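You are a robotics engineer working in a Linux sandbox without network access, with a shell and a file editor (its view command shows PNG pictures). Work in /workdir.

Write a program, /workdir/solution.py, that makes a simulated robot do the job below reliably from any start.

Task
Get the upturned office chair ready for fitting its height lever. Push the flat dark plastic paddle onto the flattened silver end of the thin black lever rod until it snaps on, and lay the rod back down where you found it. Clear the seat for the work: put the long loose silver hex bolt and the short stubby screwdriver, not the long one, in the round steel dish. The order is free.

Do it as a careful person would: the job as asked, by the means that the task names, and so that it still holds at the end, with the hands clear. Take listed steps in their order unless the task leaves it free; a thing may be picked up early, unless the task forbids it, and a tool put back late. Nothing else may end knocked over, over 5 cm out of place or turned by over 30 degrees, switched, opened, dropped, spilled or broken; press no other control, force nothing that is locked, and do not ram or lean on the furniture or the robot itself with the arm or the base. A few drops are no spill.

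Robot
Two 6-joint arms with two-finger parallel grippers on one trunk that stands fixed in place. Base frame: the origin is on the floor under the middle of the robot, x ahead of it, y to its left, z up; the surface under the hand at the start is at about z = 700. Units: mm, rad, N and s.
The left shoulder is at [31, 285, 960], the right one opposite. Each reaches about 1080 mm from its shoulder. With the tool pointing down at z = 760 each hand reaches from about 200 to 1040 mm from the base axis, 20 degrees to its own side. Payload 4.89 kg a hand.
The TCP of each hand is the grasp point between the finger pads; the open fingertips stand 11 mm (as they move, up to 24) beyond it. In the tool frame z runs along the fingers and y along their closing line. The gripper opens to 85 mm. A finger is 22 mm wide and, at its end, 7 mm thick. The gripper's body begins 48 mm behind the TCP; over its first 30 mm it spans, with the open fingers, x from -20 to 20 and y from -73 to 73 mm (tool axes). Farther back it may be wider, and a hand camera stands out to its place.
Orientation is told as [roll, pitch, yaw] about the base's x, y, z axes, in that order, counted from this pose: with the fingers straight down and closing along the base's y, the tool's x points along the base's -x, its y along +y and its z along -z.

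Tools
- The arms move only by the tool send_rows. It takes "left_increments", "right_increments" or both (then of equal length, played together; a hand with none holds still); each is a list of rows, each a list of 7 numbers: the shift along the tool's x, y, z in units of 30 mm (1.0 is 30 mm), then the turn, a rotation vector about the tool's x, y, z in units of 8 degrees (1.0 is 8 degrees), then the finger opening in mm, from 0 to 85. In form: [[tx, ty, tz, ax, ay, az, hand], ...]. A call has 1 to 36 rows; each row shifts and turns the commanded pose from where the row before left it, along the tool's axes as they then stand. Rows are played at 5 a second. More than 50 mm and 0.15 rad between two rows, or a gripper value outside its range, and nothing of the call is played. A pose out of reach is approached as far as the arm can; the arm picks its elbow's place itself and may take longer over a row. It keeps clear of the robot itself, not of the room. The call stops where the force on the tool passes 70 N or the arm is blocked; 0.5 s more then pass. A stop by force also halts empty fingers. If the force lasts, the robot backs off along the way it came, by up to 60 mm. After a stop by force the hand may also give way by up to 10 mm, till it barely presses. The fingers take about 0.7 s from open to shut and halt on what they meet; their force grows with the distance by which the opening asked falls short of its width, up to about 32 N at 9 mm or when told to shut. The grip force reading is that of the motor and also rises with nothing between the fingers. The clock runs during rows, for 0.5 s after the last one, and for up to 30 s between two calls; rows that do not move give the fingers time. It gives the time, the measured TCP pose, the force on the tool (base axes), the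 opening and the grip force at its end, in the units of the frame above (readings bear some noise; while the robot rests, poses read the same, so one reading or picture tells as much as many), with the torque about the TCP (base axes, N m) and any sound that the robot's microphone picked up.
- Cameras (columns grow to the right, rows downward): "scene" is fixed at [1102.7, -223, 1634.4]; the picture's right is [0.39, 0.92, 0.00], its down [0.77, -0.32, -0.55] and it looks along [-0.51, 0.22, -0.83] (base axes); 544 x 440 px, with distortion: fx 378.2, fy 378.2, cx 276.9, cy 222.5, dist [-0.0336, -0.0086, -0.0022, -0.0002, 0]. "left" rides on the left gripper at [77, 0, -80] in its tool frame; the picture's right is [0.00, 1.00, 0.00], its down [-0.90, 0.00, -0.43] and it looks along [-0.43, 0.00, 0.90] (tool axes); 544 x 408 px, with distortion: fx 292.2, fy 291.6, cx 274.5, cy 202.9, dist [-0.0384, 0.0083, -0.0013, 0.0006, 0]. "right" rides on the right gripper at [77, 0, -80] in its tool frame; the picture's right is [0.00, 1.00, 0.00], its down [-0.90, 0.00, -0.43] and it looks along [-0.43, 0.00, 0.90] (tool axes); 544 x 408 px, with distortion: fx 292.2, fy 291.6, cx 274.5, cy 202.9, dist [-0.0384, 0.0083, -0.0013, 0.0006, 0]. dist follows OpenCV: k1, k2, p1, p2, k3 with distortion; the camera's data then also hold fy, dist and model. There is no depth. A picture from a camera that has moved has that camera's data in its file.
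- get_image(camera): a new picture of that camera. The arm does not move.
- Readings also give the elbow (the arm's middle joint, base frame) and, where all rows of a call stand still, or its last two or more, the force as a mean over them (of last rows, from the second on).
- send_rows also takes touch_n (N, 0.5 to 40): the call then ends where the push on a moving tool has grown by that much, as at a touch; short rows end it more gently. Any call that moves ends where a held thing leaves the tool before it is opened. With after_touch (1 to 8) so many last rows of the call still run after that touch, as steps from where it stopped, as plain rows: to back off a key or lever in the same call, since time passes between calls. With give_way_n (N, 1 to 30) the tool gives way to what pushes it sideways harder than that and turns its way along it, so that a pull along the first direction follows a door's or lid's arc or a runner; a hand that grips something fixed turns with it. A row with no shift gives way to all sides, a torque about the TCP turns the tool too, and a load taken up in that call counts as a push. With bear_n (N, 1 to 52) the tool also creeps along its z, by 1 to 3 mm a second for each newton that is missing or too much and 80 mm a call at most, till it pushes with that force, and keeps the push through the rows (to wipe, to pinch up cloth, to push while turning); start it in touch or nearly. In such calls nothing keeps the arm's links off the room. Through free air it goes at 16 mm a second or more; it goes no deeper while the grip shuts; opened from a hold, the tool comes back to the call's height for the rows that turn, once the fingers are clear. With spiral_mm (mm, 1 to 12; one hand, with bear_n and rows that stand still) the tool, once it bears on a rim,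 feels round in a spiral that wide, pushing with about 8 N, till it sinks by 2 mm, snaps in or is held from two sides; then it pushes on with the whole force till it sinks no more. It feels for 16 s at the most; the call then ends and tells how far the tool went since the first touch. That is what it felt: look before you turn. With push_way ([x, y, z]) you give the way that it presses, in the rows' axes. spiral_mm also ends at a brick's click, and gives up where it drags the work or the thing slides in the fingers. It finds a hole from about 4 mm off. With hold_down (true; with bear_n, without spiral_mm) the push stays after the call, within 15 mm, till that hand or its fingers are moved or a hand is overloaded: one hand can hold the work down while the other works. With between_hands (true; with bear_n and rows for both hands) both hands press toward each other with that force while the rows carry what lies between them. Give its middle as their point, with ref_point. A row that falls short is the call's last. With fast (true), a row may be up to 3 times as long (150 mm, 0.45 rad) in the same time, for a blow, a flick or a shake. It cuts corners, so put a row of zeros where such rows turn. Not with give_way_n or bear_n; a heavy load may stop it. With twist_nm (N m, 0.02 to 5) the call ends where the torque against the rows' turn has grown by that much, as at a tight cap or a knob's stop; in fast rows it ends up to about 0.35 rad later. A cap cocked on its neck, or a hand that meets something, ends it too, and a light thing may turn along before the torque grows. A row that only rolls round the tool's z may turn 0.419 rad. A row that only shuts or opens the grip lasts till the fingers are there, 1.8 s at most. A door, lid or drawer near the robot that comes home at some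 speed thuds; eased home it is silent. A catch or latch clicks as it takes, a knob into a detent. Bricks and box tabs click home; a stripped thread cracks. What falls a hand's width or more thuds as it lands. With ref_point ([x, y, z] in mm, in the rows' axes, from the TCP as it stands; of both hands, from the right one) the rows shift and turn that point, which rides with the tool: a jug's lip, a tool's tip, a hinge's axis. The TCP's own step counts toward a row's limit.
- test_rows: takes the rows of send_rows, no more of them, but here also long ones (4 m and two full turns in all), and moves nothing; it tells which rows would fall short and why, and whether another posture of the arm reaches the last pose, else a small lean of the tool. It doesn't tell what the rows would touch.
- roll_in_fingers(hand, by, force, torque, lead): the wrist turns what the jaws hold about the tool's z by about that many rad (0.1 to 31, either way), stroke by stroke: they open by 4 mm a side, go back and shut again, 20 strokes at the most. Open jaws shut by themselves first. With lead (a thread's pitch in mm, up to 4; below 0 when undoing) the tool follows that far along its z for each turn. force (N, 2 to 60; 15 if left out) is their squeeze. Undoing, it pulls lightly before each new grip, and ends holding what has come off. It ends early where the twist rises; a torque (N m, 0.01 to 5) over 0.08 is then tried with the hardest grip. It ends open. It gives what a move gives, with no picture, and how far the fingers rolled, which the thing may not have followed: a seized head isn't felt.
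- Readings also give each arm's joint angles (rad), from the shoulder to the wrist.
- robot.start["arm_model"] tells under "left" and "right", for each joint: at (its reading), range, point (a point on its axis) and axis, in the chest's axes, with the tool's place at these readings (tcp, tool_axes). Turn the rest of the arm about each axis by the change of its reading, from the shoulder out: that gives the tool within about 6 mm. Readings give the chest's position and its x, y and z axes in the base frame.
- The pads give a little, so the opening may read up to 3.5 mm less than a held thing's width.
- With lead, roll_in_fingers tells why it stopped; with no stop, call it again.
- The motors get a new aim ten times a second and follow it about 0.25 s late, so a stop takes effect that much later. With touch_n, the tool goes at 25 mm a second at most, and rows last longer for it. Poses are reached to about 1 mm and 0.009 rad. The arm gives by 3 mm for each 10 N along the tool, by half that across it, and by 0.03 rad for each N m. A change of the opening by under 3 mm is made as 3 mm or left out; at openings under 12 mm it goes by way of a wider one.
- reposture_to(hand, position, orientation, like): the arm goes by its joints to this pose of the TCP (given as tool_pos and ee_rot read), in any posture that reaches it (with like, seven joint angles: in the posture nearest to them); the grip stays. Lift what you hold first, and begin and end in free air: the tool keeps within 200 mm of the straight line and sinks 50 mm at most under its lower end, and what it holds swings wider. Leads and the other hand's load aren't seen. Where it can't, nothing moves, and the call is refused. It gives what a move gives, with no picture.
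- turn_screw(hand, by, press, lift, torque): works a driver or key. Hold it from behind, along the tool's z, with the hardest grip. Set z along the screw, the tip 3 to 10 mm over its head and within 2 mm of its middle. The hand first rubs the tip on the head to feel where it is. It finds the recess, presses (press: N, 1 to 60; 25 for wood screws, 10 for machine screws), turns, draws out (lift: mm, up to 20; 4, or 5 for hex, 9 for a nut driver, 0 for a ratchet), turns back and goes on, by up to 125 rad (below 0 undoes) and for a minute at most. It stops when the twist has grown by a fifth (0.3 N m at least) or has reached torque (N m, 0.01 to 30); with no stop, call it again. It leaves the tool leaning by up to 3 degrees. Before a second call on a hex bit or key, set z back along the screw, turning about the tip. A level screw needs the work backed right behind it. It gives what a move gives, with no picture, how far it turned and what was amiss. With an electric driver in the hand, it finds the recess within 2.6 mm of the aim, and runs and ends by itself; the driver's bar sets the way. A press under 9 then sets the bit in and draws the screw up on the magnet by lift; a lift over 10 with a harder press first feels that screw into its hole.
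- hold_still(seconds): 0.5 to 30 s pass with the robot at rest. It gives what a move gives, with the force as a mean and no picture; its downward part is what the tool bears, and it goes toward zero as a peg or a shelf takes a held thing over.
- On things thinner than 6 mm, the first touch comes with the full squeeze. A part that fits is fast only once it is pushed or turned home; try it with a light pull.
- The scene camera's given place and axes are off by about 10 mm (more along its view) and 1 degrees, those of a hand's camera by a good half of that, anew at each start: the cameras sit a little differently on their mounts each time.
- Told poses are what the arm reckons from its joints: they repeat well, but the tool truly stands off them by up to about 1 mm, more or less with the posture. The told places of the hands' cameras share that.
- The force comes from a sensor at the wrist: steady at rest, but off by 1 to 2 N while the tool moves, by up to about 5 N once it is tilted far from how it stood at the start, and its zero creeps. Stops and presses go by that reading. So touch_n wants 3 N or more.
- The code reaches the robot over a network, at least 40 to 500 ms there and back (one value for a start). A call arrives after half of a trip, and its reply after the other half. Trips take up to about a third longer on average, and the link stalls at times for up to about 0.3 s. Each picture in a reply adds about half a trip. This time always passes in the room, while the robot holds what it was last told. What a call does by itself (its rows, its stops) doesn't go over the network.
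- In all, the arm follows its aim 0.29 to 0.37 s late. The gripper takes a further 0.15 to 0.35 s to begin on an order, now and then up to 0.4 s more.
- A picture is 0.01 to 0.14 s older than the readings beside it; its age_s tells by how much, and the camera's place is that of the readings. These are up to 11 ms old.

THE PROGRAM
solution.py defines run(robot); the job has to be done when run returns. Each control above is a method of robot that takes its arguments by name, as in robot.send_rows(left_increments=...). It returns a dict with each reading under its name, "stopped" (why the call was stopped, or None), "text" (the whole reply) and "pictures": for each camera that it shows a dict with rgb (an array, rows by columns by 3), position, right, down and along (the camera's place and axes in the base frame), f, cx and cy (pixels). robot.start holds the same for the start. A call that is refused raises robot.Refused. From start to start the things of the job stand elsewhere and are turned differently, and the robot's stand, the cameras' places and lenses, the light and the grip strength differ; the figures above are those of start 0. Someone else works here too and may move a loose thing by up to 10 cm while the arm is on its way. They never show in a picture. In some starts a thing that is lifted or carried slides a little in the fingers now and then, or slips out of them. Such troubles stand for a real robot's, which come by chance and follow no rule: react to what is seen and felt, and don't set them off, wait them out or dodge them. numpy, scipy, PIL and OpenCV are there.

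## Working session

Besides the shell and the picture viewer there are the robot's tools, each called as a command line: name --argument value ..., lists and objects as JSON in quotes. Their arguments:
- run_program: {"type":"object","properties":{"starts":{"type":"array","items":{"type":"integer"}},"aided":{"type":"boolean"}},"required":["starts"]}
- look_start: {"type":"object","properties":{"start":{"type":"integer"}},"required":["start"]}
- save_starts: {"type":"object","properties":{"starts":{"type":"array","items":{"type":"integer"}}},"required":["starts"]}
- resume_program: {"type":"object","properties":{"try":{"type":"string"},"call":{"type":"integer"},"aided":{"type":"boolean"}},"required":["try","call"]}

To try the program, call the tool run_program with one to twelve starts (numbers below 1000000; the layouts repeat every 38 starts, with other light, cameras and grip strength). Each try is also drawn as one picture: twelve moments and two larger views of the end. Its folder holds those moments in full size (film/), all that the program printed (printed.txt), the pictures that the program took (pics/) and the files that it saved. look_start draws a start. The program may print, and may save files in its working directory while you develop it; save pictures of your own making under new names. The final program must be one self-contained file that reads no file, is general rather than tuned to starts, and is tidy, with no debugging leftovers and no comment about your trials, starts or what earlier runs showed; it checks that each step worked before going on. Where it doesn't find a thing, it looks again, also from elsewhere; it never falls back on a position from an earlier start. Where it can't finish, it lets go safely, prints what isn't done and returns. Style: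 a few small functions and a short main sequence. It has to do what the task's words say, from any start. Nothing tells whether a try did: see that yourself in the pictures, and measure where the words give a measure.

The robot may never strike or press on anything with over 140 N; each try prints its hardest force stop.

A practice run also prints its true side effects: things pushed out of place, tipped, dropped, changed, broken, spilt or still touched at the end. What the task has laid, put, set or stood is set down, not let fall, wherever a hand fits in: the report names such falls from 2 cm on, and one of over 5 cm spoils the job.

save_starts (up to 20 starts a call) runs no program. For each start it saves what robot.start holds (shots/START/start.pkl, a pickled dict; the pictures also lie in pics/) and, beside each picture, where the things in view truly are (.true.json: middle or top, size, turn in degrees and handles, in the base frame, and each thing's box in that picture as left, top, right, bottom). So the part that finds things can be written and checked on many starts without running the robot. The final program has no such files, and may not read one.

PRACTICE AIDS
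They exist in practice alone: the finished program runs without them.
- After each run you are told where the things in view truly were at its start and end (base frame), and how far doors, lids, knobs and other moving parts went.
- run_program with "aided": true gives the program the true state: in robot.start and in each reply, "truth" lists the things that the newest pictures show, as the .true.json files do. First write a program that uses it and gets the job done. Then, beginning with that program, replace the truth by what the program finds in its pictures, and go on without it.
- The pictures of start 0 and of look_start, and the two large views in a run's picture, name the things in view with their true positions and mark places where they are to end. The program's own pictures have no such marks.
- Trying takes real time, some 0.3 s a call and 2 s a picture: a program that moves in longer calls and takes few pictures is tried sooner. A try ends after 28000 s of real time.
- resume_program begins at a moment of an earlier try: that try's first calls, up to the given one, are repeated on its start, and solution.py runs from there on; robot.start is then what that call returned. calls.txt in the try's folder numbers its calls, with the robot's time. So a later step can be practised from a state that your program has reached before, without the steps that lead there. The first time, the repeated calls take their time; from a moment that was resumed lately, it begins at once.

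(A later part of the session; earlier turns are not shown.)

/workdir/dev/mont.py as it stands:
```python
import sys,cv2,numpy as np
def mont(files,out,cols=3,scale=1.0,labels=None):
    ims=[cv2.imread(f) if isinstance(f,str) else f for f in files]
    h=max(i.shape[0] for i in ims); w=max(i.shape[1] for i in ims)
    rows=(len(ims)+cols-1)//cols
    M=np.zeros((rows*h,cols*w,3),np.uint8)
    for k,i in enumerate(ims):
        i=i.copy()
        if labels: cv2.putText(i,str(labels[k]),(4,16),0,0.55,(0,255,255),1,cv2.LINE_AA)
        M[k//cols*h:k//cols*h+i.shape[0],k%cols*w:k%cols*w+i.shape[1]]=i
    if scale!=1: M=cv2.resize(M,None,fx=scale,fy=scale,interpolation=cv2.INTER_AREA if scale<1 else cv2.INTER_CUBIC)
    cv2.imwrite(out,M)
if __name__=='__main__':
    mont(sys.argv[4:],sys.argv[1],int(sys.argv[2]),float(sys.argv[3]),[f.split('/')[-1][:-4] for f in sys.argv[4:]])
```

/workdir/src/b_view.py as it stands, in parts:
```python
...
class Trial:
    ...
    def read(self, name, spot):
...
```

```bash
cd /workdir; cat src/g_grasp.py
```

```text
# ---------------------------------------------------------------- picking up and setting down

Hold = namedtuple('Hold', 'along up width opening heading cost')
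Hold.__doc__ = """Where on a thing the pads close, its width there, the opening that clears it, and the way across."""
HOLDS = {'bolt': [Hold(1, 6.7, 10, 28, 0, 0), Hold(-8, 7.3, 10, 28, 0, 8), Hold(11, 6, 10, 28, 0, 8),
                  Hold(1, 6.7, 10, 20, 0, 12), Hold(0, 6, 58, 76, 90, 30), Hold(0, 6, 58, 70, 90, 40)],
         'stubby': [Hold(-20, 15, 32, 52, 0, 0), Hold(-14, 15, 32, 43, 0, 12), Hold(27, 13, 5, 21, 0, 25)],
         'rod': [Hold(-20, 7.2, 8, 30, 0, 0)],
         'paddle': [Hold(-12, 7, 46, 66, 0, 0)]}
HOLDS['lever'] = HOLDS['rod'] + [Hold(24, 9, 8, 30, 0, 15), Hold(85, 11.5, 8, 30, 0, 35)]
TIP_GAP = 1.5       # between the fingertips and the surface under them
TOUCH = 6.          # the push that counts as a touch
GIVE = 30.          # leaves the surface under the fingers out of their clearance


class Grasp(namedtuple('Grasp', 'name hand hold tcp axes skew hover cost')):
    """The tool's pose in a thing's own frame. The closing fingers turn the thing by skew."""

    def tool(self, place):
        """The tool's pose on the thing as it lies at a place."""
        pivot = np.array([self.hold.along, 0, 0])
        spin = turn('z', place.yaw + self.skew)
        return place.world(pivot) + (self.tcp - pivot) @ spin.T, spin @ self.axes

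    @property
    def load(self):
        """The thing's balls in the tool frame."""
        balls = SHAPES[self.name]
        return np.c_[(balls[:, :3] - self.tcp) @ self.axes, balls[:, 3]]


def pad_poses(hold, flips, leans, rolls):
    """Tool poses in a thing's frame that set the pads as low as they can go, and how far they then reach past it."""
    axes = turn('z', hold.heading + flips) @ turn('x', rolls) @ tool_axes(0, leans)
    slope = np.abs(axes[:, 2])
    aside = 7 * np.minimum(slope[:, 0] / 0.5, 1)
    contact = np.max([finger_reach(gap) - (hold.up - TIP_GAP - (11 - aside) * slope[:, 0] - (gap / 2 + 7) * slope[:, 1])
                      / slope[:, 2] for gap in (hold.width, hold.opening)], 0)
    pad = np.stack([-np.sign(axes[:, 2, 0]) * aside, 0 * aside, contact], -1)
    return [hold.along, 0, hold.up] - np.einsum('nij,nj->ni', axes, pad), axes, finger_reach(hold.width) - contact


def tightness(clearance):
    """The cost of having only this much room."""
    return np.where(clearance > 0, 4 * np.maximum(14 - clearance, 0), np.inf)


def grasps(body, name, place, leans=range(-70, 71, 5), rolls=range(-30, 31, 10), skews=range(-48, 49, 12)):
    """The ways to take a thing that lies at a place, best first."""
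    found = []
    for hand, hold, skew in itertools.product(HANDS, HOLDS[name], skews):
        if hold.heading and skew:
            continue
        hold = hold._replace(opening=hold.opening + 0.3 * abs(skew),
                             cost=hold.cost + body.random.uniform(0, 12 * body.misses[name]))
        flips, lean, roll = grid((0, 180), leans, rolls)
        tcps, axes, depth = pad_poses(hold, flips, lean, roll)
        points, frames = Grasp(name, hand, hold, tcps, axes, skew, 0, 0).tool(place)
        postures = body.arms[hand].postures(points, frames)
        usable = np.flatnonzero((depth > 2) & (body.arms[hand].unfold(postures)[2] > STRETCHED))

        def room(back, up=0):
            moved = body.arms[hand].postures((points - back * frames[:, :, 2] + up * UP)[usable], frames[usable])
            return body.clearance(hand, moved, hold.opening, NO_LOAD, alone=True, give=GIVE, ignore=name)

        if len(usable):
            near = np.minimum.reduce([room(0), room(0, 25), room(20), room(45)])
            hovers = np.where(np.minimum(room(70), room(90)) > 10, 90, 45)
            costs = (0.4 * np.abs(lean) + np.abs(roll) + 6 * np.maximum(0.7 * hold.up - depth, 0)
                     + 0.15 * effort(body.posture(hand), postures))[usable]
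            turning = abs(skew) * (0.6 + abs(skew) / 80) * np.sqrt(hold.width / 10)
            crossing = 0.04 * max(place.y * body.arms[hand].side, 0)
            costs += hold.cost + turning + crossing + tightness(near) + 0.1 * (90 - hovers)
            found += [Grasp(name, hand, hold, tcps[i], axes[i], skew, hover, cost)
                      for i, hover, cost in zip(usable, hovers, costs) if np.isfinite(cost)]
    return sorted(found, key=lambda grasp: grasp.cost)


def require(body, grasp, condition, complaint):
    """Give a grasp up, and count it as missed, unless the condition holds."""
    if not condition:
        body.misses[grasp.name] += 1
        raise Trouble(f'the {grasp.name} {complaint}')


def check_hold(body, grasp):
    """The fingers must stand as far apart as the thing, held as meant, keeps them."""
    require(body, grasp, -3.5 < body.gap(grasp.hand) - grasp.hold.width < 2.5, 'does not sit between the fingers')


def still_lies(view, name, place):
    """False if a view from well above does not show a thing at its place."""
    seen = search([view], name, place.point, 6, 1.5, place.yaw + np.linspace(-6, 6, 5))
    share = view.shows(place.world(SHAPES[name][:, :3]))
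    return seen.score >= 0.75 * share * LOOKS[name].sure or unit(view.eye - place.point)[2] < 0.7


def hover(body, grasp, place):
    """Bring the open hand before a thing."""
    tcp, axes = grasp.tool(place)
    require(body, grasp, body.reach_pose(grasp.hand, tcp - grasp.hover * axes[:, 2], axes), 'is out of reach')


def grip(body, grasp, place):
    """From the hover, feel the fingers down round a thing and shut them."""
    hand, (tcp, axes) = grasp.hand, grasp.tool(place)
    body.set_fingers(hand, grasp.hold.opening)
    if body.slide(hand, tcp - 20 * axes[:, 2], axes, touch_n=TOUCH) or body.slide(hand, tcp, step=2.5, touch_n=TOUCH):
        require(body, grasp, np.linalg.norm(body.pose(hand)[0] - tcp) < 4, 'does not let the fingers by')
        body.slide(hand, body.pose(hand)[0] + TIP_GAP * UP)
    body.set_fingers(hand, 0)
    check_hold(body, grasp)
    body.held[hand], body.refuge[hand] = grasp, body.room.things.pop(grasp.name)
    body.laid.discard(grasp.name)


def pick_up(body, grasp):
    """Hover over a thing, see that it still lies there, grip it and lift it."""
    name, hand, place = grasp.name, grasp.hand, body.room.things[grasp.name]
    hover(body, grasp, place)
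    require(body, grasp, body.misses[name] > 1 or still_lies(body.look(hand), name, place), 'has moved')
    grip(body, grasp, place)
    body.found.setdefault(name, place)
    body.slide(hand, body.aim[hand][0] + 20 * UP, step=6.)
    check_hold(body, grasp)


def under_load(body, hand):
    """The place that lies under what a hand holds."""
    grasp, (tcp, axes) = body.held[hand], body.pose(hand)
    heading = axes @ grasp.axes.T
    middle, yaw = tcp - heading @ grasp.tcp, np.degrees(np.arctan2(heading[1, 0], heading[0, 0]))
    return Place(*middle[:2], float(body.room.levels(middle)), yaw)


def let_go(body, hand):
    """Open the fingers a little, draw them back the way they point, and open them wide."""
    grasp, (tcp, axes) = body.held[hand], body.pose(hand)
    if grasp:
        body.room.things[grasp.name], body.held[hand] = under_load(body, hand), None
    body.set_fingers(hand, min(max(body.gap(hand) + 14, body.opening[hand]), 85))
    ways = np.array([-70 * axes[:, 2], 70 * UP, -45 * axes[:, 2], 45 * UP, 25 * UP])
    steps = (tcp + np.multiply.outer(ways, [0.3, 0.6, 1]).swapaxes(1, 2)).reshape(-1, 3)
    postures = body.arms[hand].postures(steps, np.tile(axes, (len(steps), 1, 1)))
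    room = body.clearance(hand, postures, give=GIVE, ignore=grasp and grasp.name).reshape(-1, 3).min(1)
    body.slide(hand, tcp + ways[np.argmax(np.minimum(room, 6))], step=8.)
    if body.clearance(hand, body.posture(hand)[None], 85.)[0] > 3:
        body.set_fingers(hand, 85)


def set_down(body, hand, tcp):
    """Lower what the hand holds and let go where it touches; if that is not at about this pose, lift it again."""
    start = body.aim[hand][0]
    touched = (body.slide(hand, tcp + 14 * UP, step=5., touch_n=TOUCH)
               or body.slide(hand, tcp - 8 * UP, step=1.5, touch_n=TOUCH / 1.5))
    if not body.bears(hand):
        raise Trouble(f'the {body.held[hand].name} has slipped out of the fingers')
    if not touched or body.pose(hand)[0][2] > tcp[2] + 20:
        body.slide(hand, start, step=8.)
        return False
    body.slide(hand, body.pose(hand)[0] + 0.8 * UP)
    body.laid.add(body.held[hand].name)
    let_go(body, hand)
    return True


def lay(body, hand, place):
    """Lay what the hand holds at a place that is free."""
    name, (tcp, axes) = body.held[hand].name, body.held[hand].tool(place)
    free = body.room.levels(place.point) == place.z and body.room.clearance(placed(SHAPES[name], place), give=GIVE) > 0
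    if not (free and body.reach_pose(hand, tcp + 22 * UP, axes) and set_down(body, hand, tcp)):
        raise Trouble(f'the {name} cannot be laid down there')
```

```bash
cd /workdir; cat src/h_task.py
```

```text
# ---------------------------------------------------------------- clearing the seat

OVER_DISH = 42.     # how far above the dish's floor a thing clears the rim


def berth(body, grasp):
    """The best tool pose for setting a gripped thing down in the dish, or None."""
    dish, arm = body.room.things['dish'], body.arms[grasp.hand]
    yaws, easing, along, across = grid(range(-180, 180, 15), (0, .3, .6, 1), (-10, 0, 10), (0, -16, 16, -32, 32))
    slope = np.cross(grasp.axes[:, 2], -UP)
    frames = turn('z', yaws) @ Rotation.from_rotvec(np.outer(easing, slope)).as_matrix() @ grasp.axes
    balls = carried(np.r_[grasp.load, finger_balls(grasp.hold.width)], np.zeros((len(yaws), 3)), frames)
    middle = frames @ (([0, 0, grasp.hold.up] - grasp.tcp) @ grasp.axes)
    tcps = dish.point + np.einsum('nij,nj->ni', turn('z', yaws), np.c_[along, across, 0 * yaws]) - middle
    tcps[:, 2] = DISH_FLOOR - (balls[..., 2] - balls[..., 3]).min(1)
    drop = tcps[:, 2] + middle[:, 2] - DISH_FLOOR - grasp.hold.up
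    room = np.minimum.reduce([body.clearance(grasp.hand, arm.postures(tcps + up * UP, frames), grasp.hold.width + 14,
                                             grasp.load, alone=True, give=GIVE, ignore=grasp.name)
                              for up in (0, 25, OVER_DISH)])
    empty = all(dish.apart(body.room.things.get(name, (0, 0))) > 70 for name in FOR_THE_DISH)
    costs = (tightness(room) + np.where(drop < 13, 3 * np.maximum(drop, 0), np.inf) + empty * 0.8 * (32 - np.abs(across))
             + 0.3 * effort(body.posture(grasp.hand), arm.postures(tcps, frames)))
    best = np.argmin(costs)
    return (tcps[best], frames[best]) if np.isfinite(costs[best]) else None


def find_dish(body):
    """Where the dish stands now. What lies in it moves with it."""
    things = body.room.things
    before, dish = things.get('dish'), find(body, 'dish')
    for name, place in things.items():
        if before and place.z == DISH_FLOOR:
            things[name] = place._replace(x=place.x + dish.x - before.x, y=place.y + dish.y - before.y)
    return dish


def grasp_for_dish(body, name):
    """The best grasp with which a thing can be set in the dish. A thing that no hand can take is raked nearer."""
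    for grasp in grasps(body, name, body.room.things[name])[:60]:
        if berth(body, grasp):
            return grasp
    rake_in(body, name)
    raise Trouble(f'the {name} lay where no hand could take it')


def carry_to_dish(body, grasp):
    """Take a thing to the dish and set it down there."""
    name, hand, confirmed = grasp.name, grasp.hand, False
    pick_up(body, grasp)
    for _ in range(4):
        dish, pose = body.room.things['dish'], berth(body, grasp)
        if pose is None or not body.reach_pose(hand, pose[0] + OVER_DISH * UP, pose[1]):
            raise Trouble(f'no clear way to the dish with the {name}')
        seen = sight(body.room, [body.look(hand)], 'dish', dish.point, 120)
        in_place = confirmed or (seen.score > 0.4 * LOOKS['dish'].sure and seen.apart(dish) < 10)
        if in_place and set_down(body, hand, pose[0]):
            return
        confirmed = find_dish(body).apart(dish) < 8
    raise Trouble(f'the {name} does not come to rest in the dish')


def into_dish(body, name):
    """See to it that a loose thing lies in the dish. One that has fallen into it is set down again."""
    find_dish(body)
    if find(body, name).z != DISH_FLOOR or name not in body.laid:
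        carry_to_dish(body, grasp_for_dish(body, name))
        if find(body, name).z != DISH_FLOOR:
            raise Trouble(f'the {name} is not in the dish')


# ---------------------------------------------------------------- fitting the paddle

ROD_TIP = np.array([-136., 0., 2.6])        # on the rod as it lies, sloping down to its blade
ROD_SLOPE = 2.3
MOUTH = np.array([38.5, 0., 7.])            # of the paddle's socket
SOCKET = 41.                                # how deep the blade goes in
WAITING = -25.                              # the depth at which the paddle waits before the tip
PUSHES = (22., 25., 28.)


def fitting_pose(grasp, site, depth=0.):
    """A hand's pose with the rod level and its tip at the site, or with the paddle pushed so deep onto it."""
    if grasp.name == 'rod':
        level = turn('y', ROD_SLOPE)
        tcp, axes = level @ (grasp.tcp - ROD_TIP), level @ grasp.axes
    else:
        tcp, axes = grasp.tcp - MOUTH + [depth, 0, 0], grasp.axes
    return site.world(tcp), turn('z', site.yaw) @ axes


def fitting_sites(home):
    """Places for the rod's tip above the clutter and near the rod's own place, with their costs."""
    along, across, up, swing = grid((30, 70), (-60, 0, 60), (45, 70), (0, -20, 20, -45, 45, -70, 70))
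    sites = [Place(*point, home.yaw + yaw) for point, yaw in zip(home.world(np.c_[along, across, up]), swing)]
    return sites, 0.05 * (along + across) + 0.3 * (up + np.abs(swing))


def stances(body, grasp, poses, load=NO_LOAD):
    """The balls of an arm at these tool poses, and the room that it has there with what it holds."""
    postures = body.arms[grasp.hand].postures(*map(np.array, zip(*poses)))
    links, own, _ = body.balls(grasp.hand, postures, grasp.hold.opening, load)
    room = body.clearance(grasp.hand, postures, grasp.hold.opening, grasp.load, alone=True, ignore=grasp.name)
    return np.concatenate([links, own], 1), room


def plan_fitting(body, rod, paddle):
    """A grasp for the rod, one for the paddle, and a site over the bench at which both arms have room."""
    sites, site_costs = fitting_sites(body.found.get('rod', rod))
    holders, pushers = [], []
    for grasp in grasps(body, 'rod', rod, range(-30, 31, 10), [0], [0]):
        poses = [fitting_pose(grasp, site) for site in sites]
        holders.append((grasp, *stances(body, grasp, poses), stances(body, grasp, poses, grasp.load)[0]))
    for grasp in grasps(body, 'paddle', paddle, range(-30, 31, 10), [0], [0]):
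        tcp, axes = grasp.tool(paddle)
        pushing, room = stances(body, grasp, [fitting_pose(grasp, site, SOCKET) for site in sites])
        room = np.minimum(room, stances(body, grasp, [fitting_pose(grasp, site, WAITING) for site in sites])[1])
        picking = stances(body, grasp, [(tcp - back * axes[:, 2], axes) for back in (0, grasp.hover)])[0]
        pushers.append((grasp, pushing, room, np.concatenate(picking)))
    best, plan = np.inf, None
    for (first, holding, room, loaded), (second, pushing, other_room, picking) in itertools.product(holders, pushers):
        costs = first.cost + second.cost + site_costs + tightness(np.minimum(room, other_room))
        if first.hand != second.hand and costs.min() < best:
            costs += tightness(np.minimum(between(holding, pushing), between(loaded, picking)) - 15)
            if costs.min() < best:
                best, plan = costs.min(), (first, second, sites[costs.argmin()])
    if plan is None:
        raise Trouble('there is no room to fit the paddle')
    return plan


def depth_on_blade(rod, paddle):
    """How deep the blade sits in the paddle as they lie; None if they lie apart."""
    depth, aside, _ = rod.local(paddle.world(MOUTH)) - ROD_TIP
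    return depth if 5 < depth < SOCKET + 10 and abs(aside) < 8 and abs(wrap(paddle.yaw - rod.yaw)) < 12 else None


def bring(body, grasp, site):
    """Pick up the rod or the paddle and hold it ready at the site."""
    pick_up(body, grasp)
    require(body, grasp, body.reach_pose(grasp.hand, *fitting_pose(grasp, site, WAITING)), 'cannot be brought there')


def push_home(body, grasp, site, start):
    """Feel the paddle onto the blade from a depth on, and push it home; tell whether it was heard to snap."""
    hand, way = grasp.hand, turn('z', site.yaw)[:, 0]
    mouth_on_tip = fitting_pose(grasp, site)[0]
    body.slide(hand, *fitting_pose(grasp, site, start), step=6., touch_n=TOUCH)
    body.slide(hand, mouth_on_tip + (SOCKET + 10) * way, step=1.8, touch_n=TOUCH / 1.5)
    for push in PUSHES:
        depth = (body.pose(hand)[0] - mouth_on_tip) @ way
        lost = not all(map(body.bears, HANDS))
        if 'snap' in body.now['text'] or lost or depth > SOCKET + 8 or (push > PUSHES[0] and depth < 15):
            break
        body.slide(hand, body.pose(hand)[0] - 2 * way)
        body.play(hand, *([part] * 10 for part in body.aim[hand]),
                  bear_n=push, spiral_mm=4, push_way=(way @ body.aim[hand][1]).tolist())
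        body.aim = {hand: body.pose(hand) for hand in HANDS}
    return 'snap' in body.now['text']


def holds_fast(body, hand, way):
    """Ease off the push, then try the joint with a light pull."""
    for _ in range(12):
        body.slide(hand, body.aim[hand][0] - 1.2 * way)
        pull = (np.array(body.now[hand + '_force']) - body.now[other(hand) + '_force']) @ way / 2
        if 'pop' in body.now['text']:
            return False
        if pull > 4:
            body.slide(hand, body.aim[hand][0] + 2.4 * way)
            return True
    return False


def draw_off(body, grasp, site):
    """Draw the paddle off the blade. If the rod has left its hand it may hang in the paddle, which then stays here."""
    hand, way = grasp.hand, turn('z', site.yaw)[:, 0]
    if not body.bears(other(hand)):
        body.refuge[hand] = under_load(body, hand)
    else:
        tcp = body.pose(hand)[0]
        body.slide(hand, tcp + way * dot(fitting_pose(grasp, site, WAITING)[0] - tcp, way), step=3.)


def fit_paddle(body):
    """Hold the rod in one hand and push the paddle onto it with the other; tell which hand keeps the lever."""
    rod, paddle = find(body, 'rod'), find(body, 'paddle')
    first, second, site = plan_fitting(body, rod, paddle)
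    bring(body, first, site)
    if depth := depth_on_blade(rod, paddle):
        on_rod = Place(*site.world([depth, 0, 0] - MOUTH), site.yaw)
        hover(body, second, on_rod)
        grip(body, second, on_rod)
    else:
        bring(body, second, site)
    check_hold(body, first)
    body.refuge[first.hand] = under_load(body, first.hand)
    snapped = push_home(body, second, site, depth or -8)
    if not holds_fast(body, second.hand, turn('z', site.yaw)[:, 0]):
        draw_off(body, second, site)
        raise Trouble('the paddle did not go on')
    let_go(body, second.hand)
    del body.room.things['paddle']
    body.park(second.hand)
    if not (snapped or depth):
        raise Trouble('the paddle was not heard to snap on')
    body.held[first.hand] = first._replace(name='lever')
    return first.hand


def take_home(body, lever, home):
    """Move the lever from where it lies to the rod's own place."""
    for grasp in grasps(body, 'lever', lever, rolls=[0], skews=[0]):
        there = body.arms[grasp.hand].postures(*grasp.tool(home))
        if body.clearance(grasp.hand, there, grasp.hold.opening, alone=True, give=GIVE, ignore='lever') > 0:
            pick_up(body, grasp)
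            return lay(body, grasp.hand, home)
    raise Trouble('no hand can take the lever to its place')


def lies_at(place, home):
    return place.apart(home) < 10 and abs(wrap(place.yaw - home.yaw)) < 8


def make_lever(body):
    """See to it that the paddle is on the rod, and that the rod lies where it was found."""
    if 'lever' not in body.room.things:
        lay(body, fit_paddle(body), body.found['rod'])
    if not lies_at(lever := find(body, 'lever'), home := body.found['rod']):
        take_home(body, lever, home)
        if not lies_at(find(body, 'lever'), home):
            raise Trouble('the lever does not lie where the rod was found')


# ---------------------------------------------------------------- raking a thing within reach

RAKE_EDGE = np.array([FITTED - 38.5, 0., 1.])       # the paddle's outer end, on the lever
HANDY = 1000.                                       # how near to a shoulder a thing is easy to take
RAKE_LIFT = 45.


def pulls(body, name, place):
    """The best few bearings and lengths by which to draw a thing nearer over free ground, with their costs."""
    bearings, lengths = grid(range(-180, 180, 15), (40, 70, 100, 130))
    ways = turn('z', bearings)[:, :, 0]
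    midway, there, beyond = (placed(SHAPES[name], place) + np.c_[ways * far[:, None], 0 * far][:, None]
                             for far in (lengths / 2, lengths, lengths + 35))
    free = (body.room.levels(beyond[..., :3]) == place.z).all(1)
    free &= body.room.clearance(midway, give=GIVE, ignore=name) > 3
    far = np.min([np.linalg.norm(there[..., :3].mean(1) - arm.base, axis=1) for arm in body.arms.values()], 0)
    costs = (np.maximum(far - HANDY, 0) + 0.1 * lengths + np.where(free, 0, np.inf)
             + tightness(body.room.clearance(there, give=GIVE, ignore=name) - 12))
    best = np.argsort(costs)[:12]
    return bearings[best], lengths[best], costs[best]


def plan_raking(body, name, place):
    """A grasp for the lever, the tool's pose with the paddle slanting down behind a thing, and the stroke."""
    choice, behind, dips = grid(range(12), (25, 35, 50, 65), (50, 60, 70, 80))
    bearings, lengths, pull_costs = (part[choice.astype(int)] for part in pulls(body, name, place))
    ways, slants = turn('z', bearings)[:, :, 0], turn('z', bearings) @ turn('y', -dips) @ turn('x', 180)
    edges = place.world([HOLDS[name][0].along, 0, 5]) - behind[:, None] * ways
    strokes = (lengths[:, None] + 15) * ways
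    best, plan = np.inf, None
    for grasp in grasps(body, 'lever', body.room.things['lever'], range(-60, 61, 15), [0], [0]):
        tcps, axes = edges + slants @ (grasp.tcp - RAKE_EDGE), slants @ grasp.axes
        room = np.minimum.reduce([body.clearance(grasp.hand, body.arms[grasp.hand].postures(tcps + shift, axes),
                                                 grasp.hold.width, grasp.load, alone=True, give=GIVE, ignore=ignore)
                                  for shift, ignore in ((RAKE_LIFT * UP, 'lever'), (0, 'lever'), (strokes, name))])
        costs = grasp.cost + pull_costs + tightness(room) + 0.2 * behind + 2 * (80 - dips)
        if costs[i := costs.argmin()] < best:
            best, plan = costs[i], (grasp, tcps[i], axes[i], strokes[i])
    if plan is None:
        raise Stuck(f'the {name} lies out of reach')
    return plan


def rake_in(body, name):
    """Draw a thing nearer with the finished lever, and lay the lever back."""
    make_lever(body)
    place = find(body, name)
    grasp, tcp, axes, stroke = plan_raking(body, name, place)
    hand = grasp.hand
    pick_up(body, grasp)
    require(body, grasp, body.reach_pose(hand, tcp + RAKE_LIFT * UP, axes), 'cannot be brought there')
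    body.slide(hand, tcp - 6 * UP, step=1.5, touch_n=TOUCH / 2)
    body.slide(hand, body.aim[hand][0] + 3.5 * UP)
    body.slide(hand, body.aim[hand][0] + stroke, step=4., touch_n=TOUCH)
    body.room.things[name] = Place(*place.point + stroke - 15 * unit(stroke), place.yaw)
    body.slide(hand, body.aim[hand][0] + RAKE_LIFT * UP - 10 * unit(stroke), step=8.)
    lay(body, hand, body.found['rod'])


# ---------------------------------------------------------------- the job

TRIES = 10


def empty_hand(body, hand):
    """Lay a hand's load down at its refuge, or beside that, or else on whatever is under it; open the fingers."""
    for aside in (0, -60, 60):
        if body.bears(hand):
            refuge = body.refuge[hand]
            with contextlib.suppress(Trouble):
                lay(body, hand, Place(*refuge.world([0, aside, 0]), refuge.yaw))
    if body.bears(hand):
        body.slide(hand, np.r_[body.pose(hand)[0][:2], BENCH], step=3., touch_n=TOUCH)
    if body.opening[hand] < 85:
        let_go(body, hand)


def recover(body):
    """After a mishap: let things come to rest, and empty the hands, the one that bears the rod last."""
    body.call('hold_still', seconds=1.)
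    for hand in sorted(HANDS, key=lambda hand: body.bears(hand) and 1 + (body.held[hand].name == 'rod')):
        empty_hand(body, hand)


def attempt(body, step, *arguments):
    """Try a step once; tell what went wrong, if anything."""
    try:
        step(body, *arguments)
    except Trouble as trouble:
        print(f'Trouble: {trouble}.')
        with contextlib.suppress(Trouble):
            recover(body)
        return trouble
    return None


def persist(body, step, *arguments):
    """Try a step until it works; tell whether it did."""
    dead_ends = 0
    for _ in range(TRIES):
        trouble = attempt(body, step, *arguments)
        dead_ends += isinstance(trouble, Stuck)
        if trouble is None or dead_ends > 1:
            break
    return trouble is None


def run(robot):
    body = Body(robot)
    jobs = {'the bolt in the dish': (into_dish, 'bolt'), 'the stubby screwdriver in the dish': (into_dish, 'stubby'),
            'the paddle on the rod, and the rod in its place': (make_lever,)}
    undone = list(jobs)
    if persist(body, survey):
        for _ in range(2):
            undone = [job for job in jobs if not persist(body, *jobs[job])]
    for hand in HANDS:
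        attempt(body, Body.park, hand)
    print('Not done: ' + '; '.join(undone) if undone else 'Done.')
```

```bash
cd /workdir; cat dev/debug.py dev/vw.py dev/lg.sh dev/build.sh; ls runs | tail -40
```

```text
import time as _time, pickle as _pickle, traceback as _tb
_run = run
_NAMES = {'bolt': 'hex bolt', 'stubby': 'stubby screwdriver', 'dish': 'steel parts dish', 'rod': 'height lever rod', 'paddle': 'lever paddle', 'lever': 'height lever rod'}
def run(robot):
    np.set_printoptions(precision=1, suppress=True, linewidth=200)
    out = open('log.txt', 'w'); G = globals(); S = {'truth': {}, 'n': 0, 'body': None}; views = []
    def log(*a): out.write(' '.join(map(str, a)) + '\n'); out.flush()
    def P(p): return 'None' if p is None else f'({p.x:.1f},{p.y:.1f},{p.z:.0f} y{p.yaw:.1f} s{p.score:.2f})'
    def T(n):
        t = S['truth'].get(_NAMES.get(n)); return '' if t is None else f"true {t['centre']} y{t.get('yaw')} tilt{t.get('tilt')}"
    class Spy:
        start = robot.start; Refused = robot.Refused
        def __getattr__(s, k):
            def f(**kw):
                r = getattr(robot, k)(**kw); S['n'] += 1
                if 'truth' in r and k == 'get_image': S['truth'] = {t['name']: t for t in r['truth']}
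                if k == 'send_rows':
                    h = 'left' if 'left_increments' in kw else 'right'
                    extra = [l for l in r['text'].split('\n') if l and not l.startswith(('left_', 'right_', 'left joints', 'right joints', 'chest', 'time', 'truth'))]
                    opts = {a: b for a, b in kw.items() if 'incr' not in a and a != 'push_way'}
                    if extra or r['stopped'] or 'bear_n' in opts or kw[h + '_increments'][-1][6] == 0:
                        log(f"   #{S['n']} t{r['time']:.0f} {h} {len(kw[h + '_increments'])}r", opts or '', np.array(r[h + '_tool_pos']), 'F', np.array(r[h + '_force']), 'gap', r[h + '_finger_gap'], r[h + '_grip_force'], ' '.join(extra).replace('the force on the tool changed by as much as was asked; the commanded pose now lies on the row\'s line, as far along as the tool got', 'TOUCH').replace('; the commanded pose is now the measured one', '')[:300])
                return r
            return f
    def wrapf(name, before=None, after=None):
        f = G[name]
        def g(*a, **k):
            if before: before(*a, **k)
            r = f(*a, **k)
            if after: after(r, *a, **k)
            return r
        G[name] = g
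    def keep(r, room, vs, name, centre, radius):
        log(f"  #{S['n']} sight {name} r{radius}", P(r), T(name))
        for i, view in enumerate(vs[::-1]): views.append((S['n'] - i, name, view.picture, view.eye, view.axes, view.blockers, tuple(r), S['truth'].get(_NAMES[name])))
    def init(body, *a): S['body'] = body
    def inhand(body, *a):
        if 'truth' not in robot.start: return
        for h in HANDS:
            g = body.held[h]
            if g:
                for cam in (h, 'scene'):
                    body.robot.get_image(camera=cam); t = S['truth'].get(_NAMES[g.name])
                    if t:
                        tcp, ax = body.pose(h); R = ax @ g.axes.T
                        mid = {'bolt': 8.5, 'stubby': 16, 'rod': 8, 'lever': 8, 'paddle': 7}[g.name]
                        log('   inhand', g.name, (np.array(t['centre']) - tcp) @ R + g.tcp - [0, 0, mid], 'dyaw', round(wrap(t['yaw'] + 90 * (g.name in ('rod', 'lever', 'paddle')) - np.degrees(np.arctan2(R[1, 0], R[0, 0]))), 1), 'tilt', t.get('tilt')); break
    wrapf('sight', after=keep)
    def sl(r, view, name, place):
        log(f"  #{S['n']} still {name}", r, T(name)); views.append((S['n'], name, view.picture, view.eye, view.axes, view.blockers, tuple(place), S['truth'].get(_NAMES[name])))
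    wrapf('still_lies', after=sl)
    wrapf('plan_fitting', after=lambda r, body, rod, paddle: log('plan', r[0].hand, np.r_[rod.local(r[2].point), r[2].yaw - rod.yaw], 'depth', depth_on_blade(rod, paddle)))
    wrapf('survey', init, lambda r, body: log('chair', P(body.room.chair), 'mounts', body.mount['left'][:3], body.mount['right'][:3]))
    wrapf('pick_up', lambda body, g: log(f"#{S['n']} PICK {g.name} {g.hand} tilt{np.degrees(np.arccos(-g.axes[2,2])):.0f} roll{np.degrees(np.arcsin(g.axes[2,1])):.0f} sk{g.skew} {tuple(g.hold)} hv{g.hover} c{g.cost:.0f}"))
    wrapf('set_down', lambda body, hand, tcp: (log(f"#{S['n']} SET", tcp), inhand(body)))
    wrapf('push_home', lambda body, g, site, d: (log(f"#{S['n']} PUSH", P(site)), inhand(body)), lambda r, *a: log('pushed', r))
    wrapf('holds_fast', after=lambda r, *a: log('fast', r))
    wrapf('plan_raking', after=lambda r, body, name, place: log(f"#{S['n']} RAKE", name, P(place), r[0].hand, r[0].hold.along, r[1], r[3]))
    wrapf('recover', lambda body: log(f"#{S['n']} RECOVER"))
    G['print'] = lambda *a: log('PRINT', *a)
    try: _run(Spy())
    except Exception: log(_tb.format_exc()); raise
    finally:
        log('cpu', round(_time.process_time())); _pickle.dump(views, open('views.pkl', 'wb'))
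"""vw.py run cols scale lognumbers... -> v/m.png with the found place marked"""
exec(open('/workdir/dev/data.py').read())
def load_views(d): return pickle.load(open(f'/workdir/runs/{d}/views.pkl','rb'))
def as_view(rec):
    n,name,pic,eye,axes,bl,res,tr=rec
    v=View(pic,np.zeros(6),bl); v.eye,v.axes=eye,axes; return v
if __name__=='__main__':
    V=load_views(sys.argv[1]); ims=[];labs=[]; seen=set()
    for rec in V:
        if str(rec[0]) in sys.argv[4:] and rec[0] not in seen:
            seen.add(rec[0])
            v=as_view(rec); im=C.gam(v.picture['rgb'],0.75)[...,::-1].copy()
            cs,_=cv2.findContours((v.clear<0.5).astype(np.uint8),cv2.RETR_LIST,cv2.CHAIN_APPROX_SIMPLE); cv2.drawContours(im,cs,-1,(255,0,255),1)
            p=Place(*rec[6]); a,b=v.project(p.world([[0,0,8],[25,0,8]])).astype(int); cv2.circle(im,tuple(a),3,(0,0,255),1); cv2.line(im,tuple(a),tuple(b),(0,0,255),1)
            ims.append(im); labs.append(f'#{rec[0]} {rec[1]} {p.score:.2f}')
    mont(ims,'/workdir/v/m.png',int(sys.argv[2]),float(sys.argv[3]),labs)
#!/bin/bash
# lg.sh run [grep pattern]: compact log
sed -e 's/stopped in row/@row/' -e "s/{'touch_n': \([0-9.]*\)}/T\1/" -e 's/  */ /g' -e 's/\.0\([],]\)/\1/g' /workdir/runs/$1/log.txt | grep -E "${2:-.}" | cut -c1-${3:-230}
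#!/bin/bash
cd /workdir; if [ "$1" = dbg ]; then cat src/*.py $2 dev/debug.py > solution.py; else cat src/*.py > solution.py; fi; python3 -m py_compile solution.py; rm -rf __pycache__; wc -l solution.py
021_start101
021_start102
021_start103
021_start104
021_start105
021_start106
021_start107
021_start108
021_start109
021_start110
021_start111
022_start106
022_start108
023_start106
024_start108
025_start106
026_start112
026_start113
026_start114
026_start115
026_start116
026_start117
026_start118
026_start119
026_start120
026_start121
026_start122
026_start123
027_start124
027_start125
027_start126
027_start127
027_start128
027_start129
027_start130
027_start131
027_start132
027_start133
027_start134
027_start161
```

```bash
cd /workdir; dev/lg.sh 027_start134 'sight|PRINT|PICK|SET|RECOVER|stopped|row' 150 | sed -n 1,200p | grep -v 'r260' | grep -v 'TOUCH' | cut -c1-130
```

```text
 #28 sight bolt r280 (1013.7,138.6,770 y-68.5 s0.81) 
 #28 sight stubby r280 (866.1,328.7,770 y-118.4 s0.61) 
 #28 sight stubby r280 (968.8,-17.2,770 y-177.8 s0.98) 
 #34 sight dish r130 (617.9,306.9,700 y0.0 s0.83) 
 #39 sight bolt r130 (1013,142.3,770 y-69.9 s0.90) 
#39 PICK bolt left tilt30 roll0 sk0 (0, 6, 58, 76, 90, 30.0) hv90 c51
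 #48 sight dish r120 (618,310.4,700 y0.0 s0.47) 
#48 SET [633.8 311.1 738. ]
 #58 sight bolt r130 (633.2,310.7,714 y-75.5 s0.87) 
 #60 sight dish r130 (619.4,309.2,700 y0.0 s0.79) 
 #62 sight stubby r130 (967.6,-16.3,770 y-178.1 s0.97) 
#62 PICK stubby right tilt30 roll0 sk0 (-20, 15, 32, 52, 0, 0.0) hv90 c16
 #73 sight dish r120 (618.9,309.8,700 y0.0 s0.44) 
#73 SET [591.8 306.7 742.1]
 #81 sight stubby r130 (613.3,292.5,714 y-31.3 s0.86) 
 #85 sight rod r130 (534.9,-75.1,700 y-0.4 s0.94) 
 #89 sight paddle r130 (592,-250.6,700 y-0.5 s0.78) 
#89 PICK rod left tilt10 roll0 sk0 (-20, 7.2, 8, 30, 0, 0.0) hv90 c15
#98 PICK paddle right tilt0 roll0 sk0 (-12, 7, 46, 66, 0, 0.0) hv90 c3
 #112 t291 right 10r {'bear_n': 25, 'spiral_mm': 4} [ 569. -134.4 763.8] F [-0.7 0.4 -0.1] gap 46.0 28.9 the right tool went since
#120 SET [516. -74.9 727.5]
 #128 sight lever r130 (537.5,-74.1,700 y-0.9 s0.90) 
 #130 sight dish r130 (619.2,309.8,700 y0.0 s0.81) 
 #134 sight bolt r130 (590.8,323.1,714 y-25.5 s0.82) 
 #138 sight bolt r130 (577,319.8,714 y47.9 s0.70) 
 #142 sight bolt r130 (673,315.7,714 y-86.3 s0.77) 
 #146 sight bolt r130 (589.1,326.7,714 y-0.3 s0.65) 
 #154 sight bolt r130 (591.1,323.1,714 y-22.4 s0.73) 
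 #158 sight bolt r130 (673.8,310,714 y-92.3 s0.77) 
 #162 sight bolt r130 (605.1,254.4,714 y-18.2 s0.70) 
 #166 sight bolt r130 (585.4,324.3,714 y2.5 s0.68) 
 #176 sight bolt r130 (427,190.1,700 y85.1 s0.49) 
 #184 sight bolt r130 (427.7,166.8,700 y85.1 s0.52) 
 #192 sight bolt r130 (869.8,318.1,770 y-160.4 s0.49) 
 #199 sight bolt r130 (427.5,78,700 y92.3 s0.45) 
 #213 sight bolt r130 (416.1,48,700 y93.8 s0.44) 
 #223 sight bolt r130 (420.2,-429.2,700 y92.9 s0.52) 
 #231 sight bolt r130 (420.3,-438.9,700 y84.4 s0.46) 
 #238 sight bolt r130 (419.1,147.5,700 y93.5 s0.65) 
 #242 sight bolt r130 (423.9,166.7,700 y99.6 s0.55) 
 #246 sight bolt r130 (425.7,152.2,700 y-99.6 s0.54) 
 #252 sight bolt r130 (593,290.6,714 y154.2 s0.75) 
 #256 sight bolt r130 (673.8,308.4,714 y-95.4 s0.73) 
 #260 sight bolt r130 (584,323.8,714 y3.1 s0.69) 
 #264 sight bolt r130 (636.1,306.7,714 y-70.5 s0.78) 
 #273 t545 left 10r [919.9 576.6 844.1] F [-0.9 -1.1 -0.9] gap 85.2 0.1 stops so far: 1, the hardest at 70 N @row 10 (left hand): 
PRINT Trouble: the left hand did not arrive: @row 10 (left hand): the force on the tool passed its limit at 70 N (the readings are
#273 RECOVER
 #276 sight dish r130 (616.5,310.7,700 y0.0 s0.79) 
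 #294 sight bolt r130 (426.5,75.8,700 y91.6 s0.46) 
 #301 sight bolt r130 (711.2,321.8,700 y118.5 s0.35) 
 #308 sight bolt r130 (421.2,-429,700 y93.1 s0.52) 
 #315 sight bolt r130 (429.9,134,700 y88.5 s0.50) 
 #334 sight bolt r130 (417.1,70.3,700 y84.0 s0.65) 
 #338 sight bolt r130 (422.2,55,700 y-104.8 s0.51) 
 #344 sight bolt r130 (431.2,102.9,700 y83.2 s0.47) 
 #350 sight bolt r130 (416.8,-390.3,700 y95.8 s0.53) 
 #357 sight bolt r130 (415.6,147.2,700 y-86.7 s0.70) 
 #361 sight bolt r130 (423,167,700 y100.1 s0.55) 
 #365 sight bolt r130 (427,154,700 y-96.1 s0.51) 
 #371 sight bolt r130 (585.1,291.7,714 y-20.1 s0.76) 
 #373 sight dish r130 (620.3,310,700 y0.0 s0.77) 
 #375 sight stubby r130 (611.9,293.2,714 y-30.3 s0.89) 
 #377 sight lever r130 (537.2,-74.3,700 y-0.8 s0.91) 
PRINT Done.
```

```bash
cd /workdir; cat dev/data.py dev/env.py; ls dev; ls runs/027_start134; du -sh runs; df -h /workdir | tail -1
```

```text
exec(open('/workdir/dev/env.py').read())
np.set_printoptions(precision=2,suppress=True,linewidth=200)
RUNS=sorted(glob.glob('/workdir/runs/01[12]_start*'))
def load_run(d):
    log,mount=pickle.load(open(d+'/views.pkl','rb'))
    key=lambda p:tuple(np.round(np.array(p['position'],float),0))
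    who={key(json.load(open(f))):f.split('_')[-1][:-5] for f in glob.glob(d+'/pics/*.json') if 'true' not in f}
    out=[]
    for tag,pic,bl in log:
        h=who[key(pic)]
        v=View(pic,mount.get(h,np.zeros(6)),bl); v.tag=tag; v.hand=h; v.raw=View(pic,np.zeros(6),bl)
        out.append(v)
    return int(d.split('start')[-1]),out
NAMES={'bolt':'hex bolt','stubby':'stubby screwdriver','dish':'steel parts dish','rod':'height lever rod','paddle':'lever paddle'}
def true_place(s,n):
    o,R=C.bench(s); a=np.degrees(np.arctan2(R[1,0],R[0,0]))
    if n=='paddle': return Place(*(o+R@[55,-176,700]),a)
    if n=='rod': return Place(*(o+[0,0,700]),a)
    t=C.things(s)[NAMES[n]]
    return Place(*t['centre'][:2],700. if n=='dish' else 770.,t['yaw'])
def patch(v,pl,h,hu,hv,res):
    u,w=np.meshgrid(np.arange(-hu,hu,res),np.arange(-hv,hv,res))
    m=v.project(pl.world(np.stack([u,w,0*u+h],-1))).astype(np.float32)
    return C.gam(cv2.remap(v.picture['rgb'],m,None,cv2.INTER_CUBIC),0.7)[...,::-1].copy()
import sys,re,pickle,json,glob,time,os; sys.path.insert(0,'/workdir/dev')
_src=''.join(open(f).read() for f in sorted(glob.glob('/workdir/src/*.py')))
exec(compile(_src,'solution','exec'))
import cam as C
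from mont import mont
def true_chair(s):
    o,R=C.bench(s); p=o+R@[572,239.3,770]
    return Place(*p,np.degrees(np.arctan2(R[1,0],R[0,0]))+15.3)
def start_of(s): return pickle.load(open(f'/workdir/shots/{s}/start.pkl','rb'))
def start_views(s):
    st=start_of(s); bl=[]
    for h in HANDS:
        a=Arm(h,st); P=a.postures(st[h+'_tool_pos'],DOWN); ax,l,b=a.unfold(P)
        bl.append(l[0]); fb=np.r_[finger_balls(85)+[0,0,0,5],PALM_BALLS[:2]]; bl.append(carried(fb,P[:,:3],ax)[0])
    return [View(p,blockers=np.concatenate(bl)) for p in st['pictures'].values()]
def show(col,g=0.6):
    im=np.nan_to_num(np.exp(col)-6,nan=0).clip(0,255); im=(255*(im/255)**g).astype(np.uint8)[...,::-1].copy()
    im[np.isnan(col[...,0])]=(90,0,90); return im
build.sh
calib.py
cam.py
collect.py
collect2.py
data.py
debug.py
e1.py
e2.py
e3.py
e4.py
e5.py
env.py
ev.py
fake.py
fakelib.py
hv.py
inject.py
lg.sh
lib0.py
mc.py
mc2.py
mc3.py
mont.py
moves.py
peck.py
pics.py
recs.py
rival.py
t.py
t15.py
t2.py
t3.py
t30.py
t31.py
t32.py
t33.py
t34.py
t35.py
t36.py
t4.py
tab.py
vw.py
x25.npy
calls.txt
film
film.png
log.txt
pics
printed.txt
solution.py
views.pkl
3.5G	runs
/dev/vda        252G  5.0G   77G   7% /
```

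```bash
cd /workdir; ls runs/027_start134/film runs/027_start134/pics | head -30; dev/lg.sh 027_start134 '#26[0-9]|#27[0-9]' 420; sed -n 262,278p runs/027_start134/calls.txt | cut -c1-200
```

```text
runs/027_start134/film:
00_0s.png
01_28s.png
02_55s.png
03_99s.png
04_129s.png
05_169s.png
06_219s.png
07_286s.png
08_358s.png
09_502s.png
10_626s.png
11_759s.png

runs/027_start134/pics:
000_left.json
000_left.png
000_right.json
000_right.png
000_scene.json
000_scene.png
003_left.json
003_left.png
005_right.json
005_right.png
009_left.json
009_left.png
011_left.json
011_left.png
014_left.json
 #260 sight bolt r130 (584,323.8,714 y3.1 s0.69) 
 #264 sight bolt r130 (636.1,306.7,714 y-70.5 s0.78) 
 #266 sight bolt r260 (376,272.5,700 y-169.7 s0.52) 
 #268 sight bolt r260 (534.8,258.6,700 y-68.7 s0.52) 
 #270 sight bolt r260 (615.2,510.9,700 y-2.4 s0.66) 
 #272 sight bolt r260 (975.6,570.7,700 y-131.9 s0.83) 
 #273 t545 left 10r [919.9 576.6 844.1] F [-0.9 -1.1 -0.9] gap 85.2 0.1 stops so far: 1, the hardest at 70 N @row 10 (left hand): the force on the tool passed its limit at 70 N (the readings are from after the stop)
#273 RECOVER
 #275 t550 left 13r [632.2 308.5 887.6] F [-0.6 -0.9 -0.9] gap 85.2 0.1 stops so far: 1, the hardest at 70 N
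 #276 sight dish r130 (616.5,310.7,700 y0.0 s0.79) 
 #277 t556 left 23r [932.2 382.4 940.8] F [-1.7 -1.4 -2.2] gap 85.2 0.1 stops so far: 1, the hardest at 70 N
 #278 sight bolt r260 (870.2,318.1,770 y-161.1 s0.50) 
 #279 t562 left 24r [ 381.1 461. 1179.9] F [-0.4 -0.8 -0.3] gap 85.2 0.1 stops so far: 1, the hardest at 70 N
262 530.0 s get_image
263 531.7 s send_rows
264 531.8 s get_image
265 534.2 s send_rows
266 534.3 s get_image
267 536.6 s send_rows
268 536.7 s get_image
269 539.5 s send_rows
270 539.6 s get_image
271 542.2 s send_rows
272 542.2 s get_image
273 545.4 s send_rows
274 547.0 s hold_still
275 550.4 s send_rows
276 550.5 s get_image
277 556.1 s send_rows
278 556.2 s get_image
```

View /workdir/runs/027_start134/film.png

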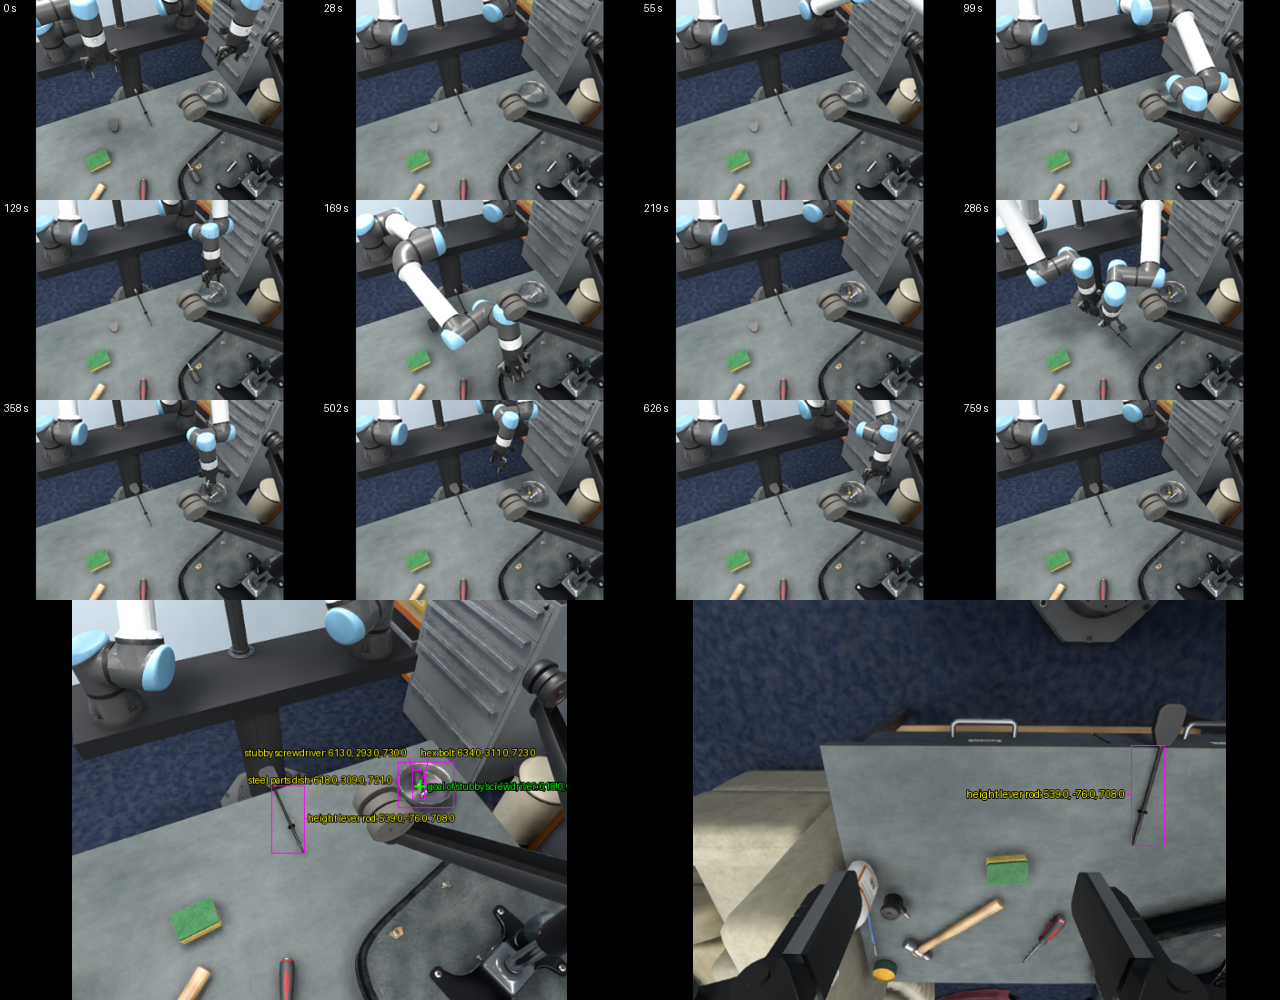

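```bash
cd /workdir; cat > dev/t37.py <<'E'
exec(open('/workdir/dev/data.py').read())
import PIL.Image as I
ims=[];labs=[]
for d in sorted(glob.glob('runs/027_start*')):
    im=np.array(I.open(d+'/pics/000_scene.png').convert('RGB'))
    ims.append(C.gam(im,0.7)[...,::-1].copy()); labs.append(d[-3:])
mont(ims,'v/m.png',4,0.68,labs)
E
python3 dev/t37.py; python3 dev/vw.py 027_start134 3 0.9 268 270 272 276 278 >/dev/null; cp v/m.png v/m2.png; python3 dev/t37.py
```

```text
(no output)
```

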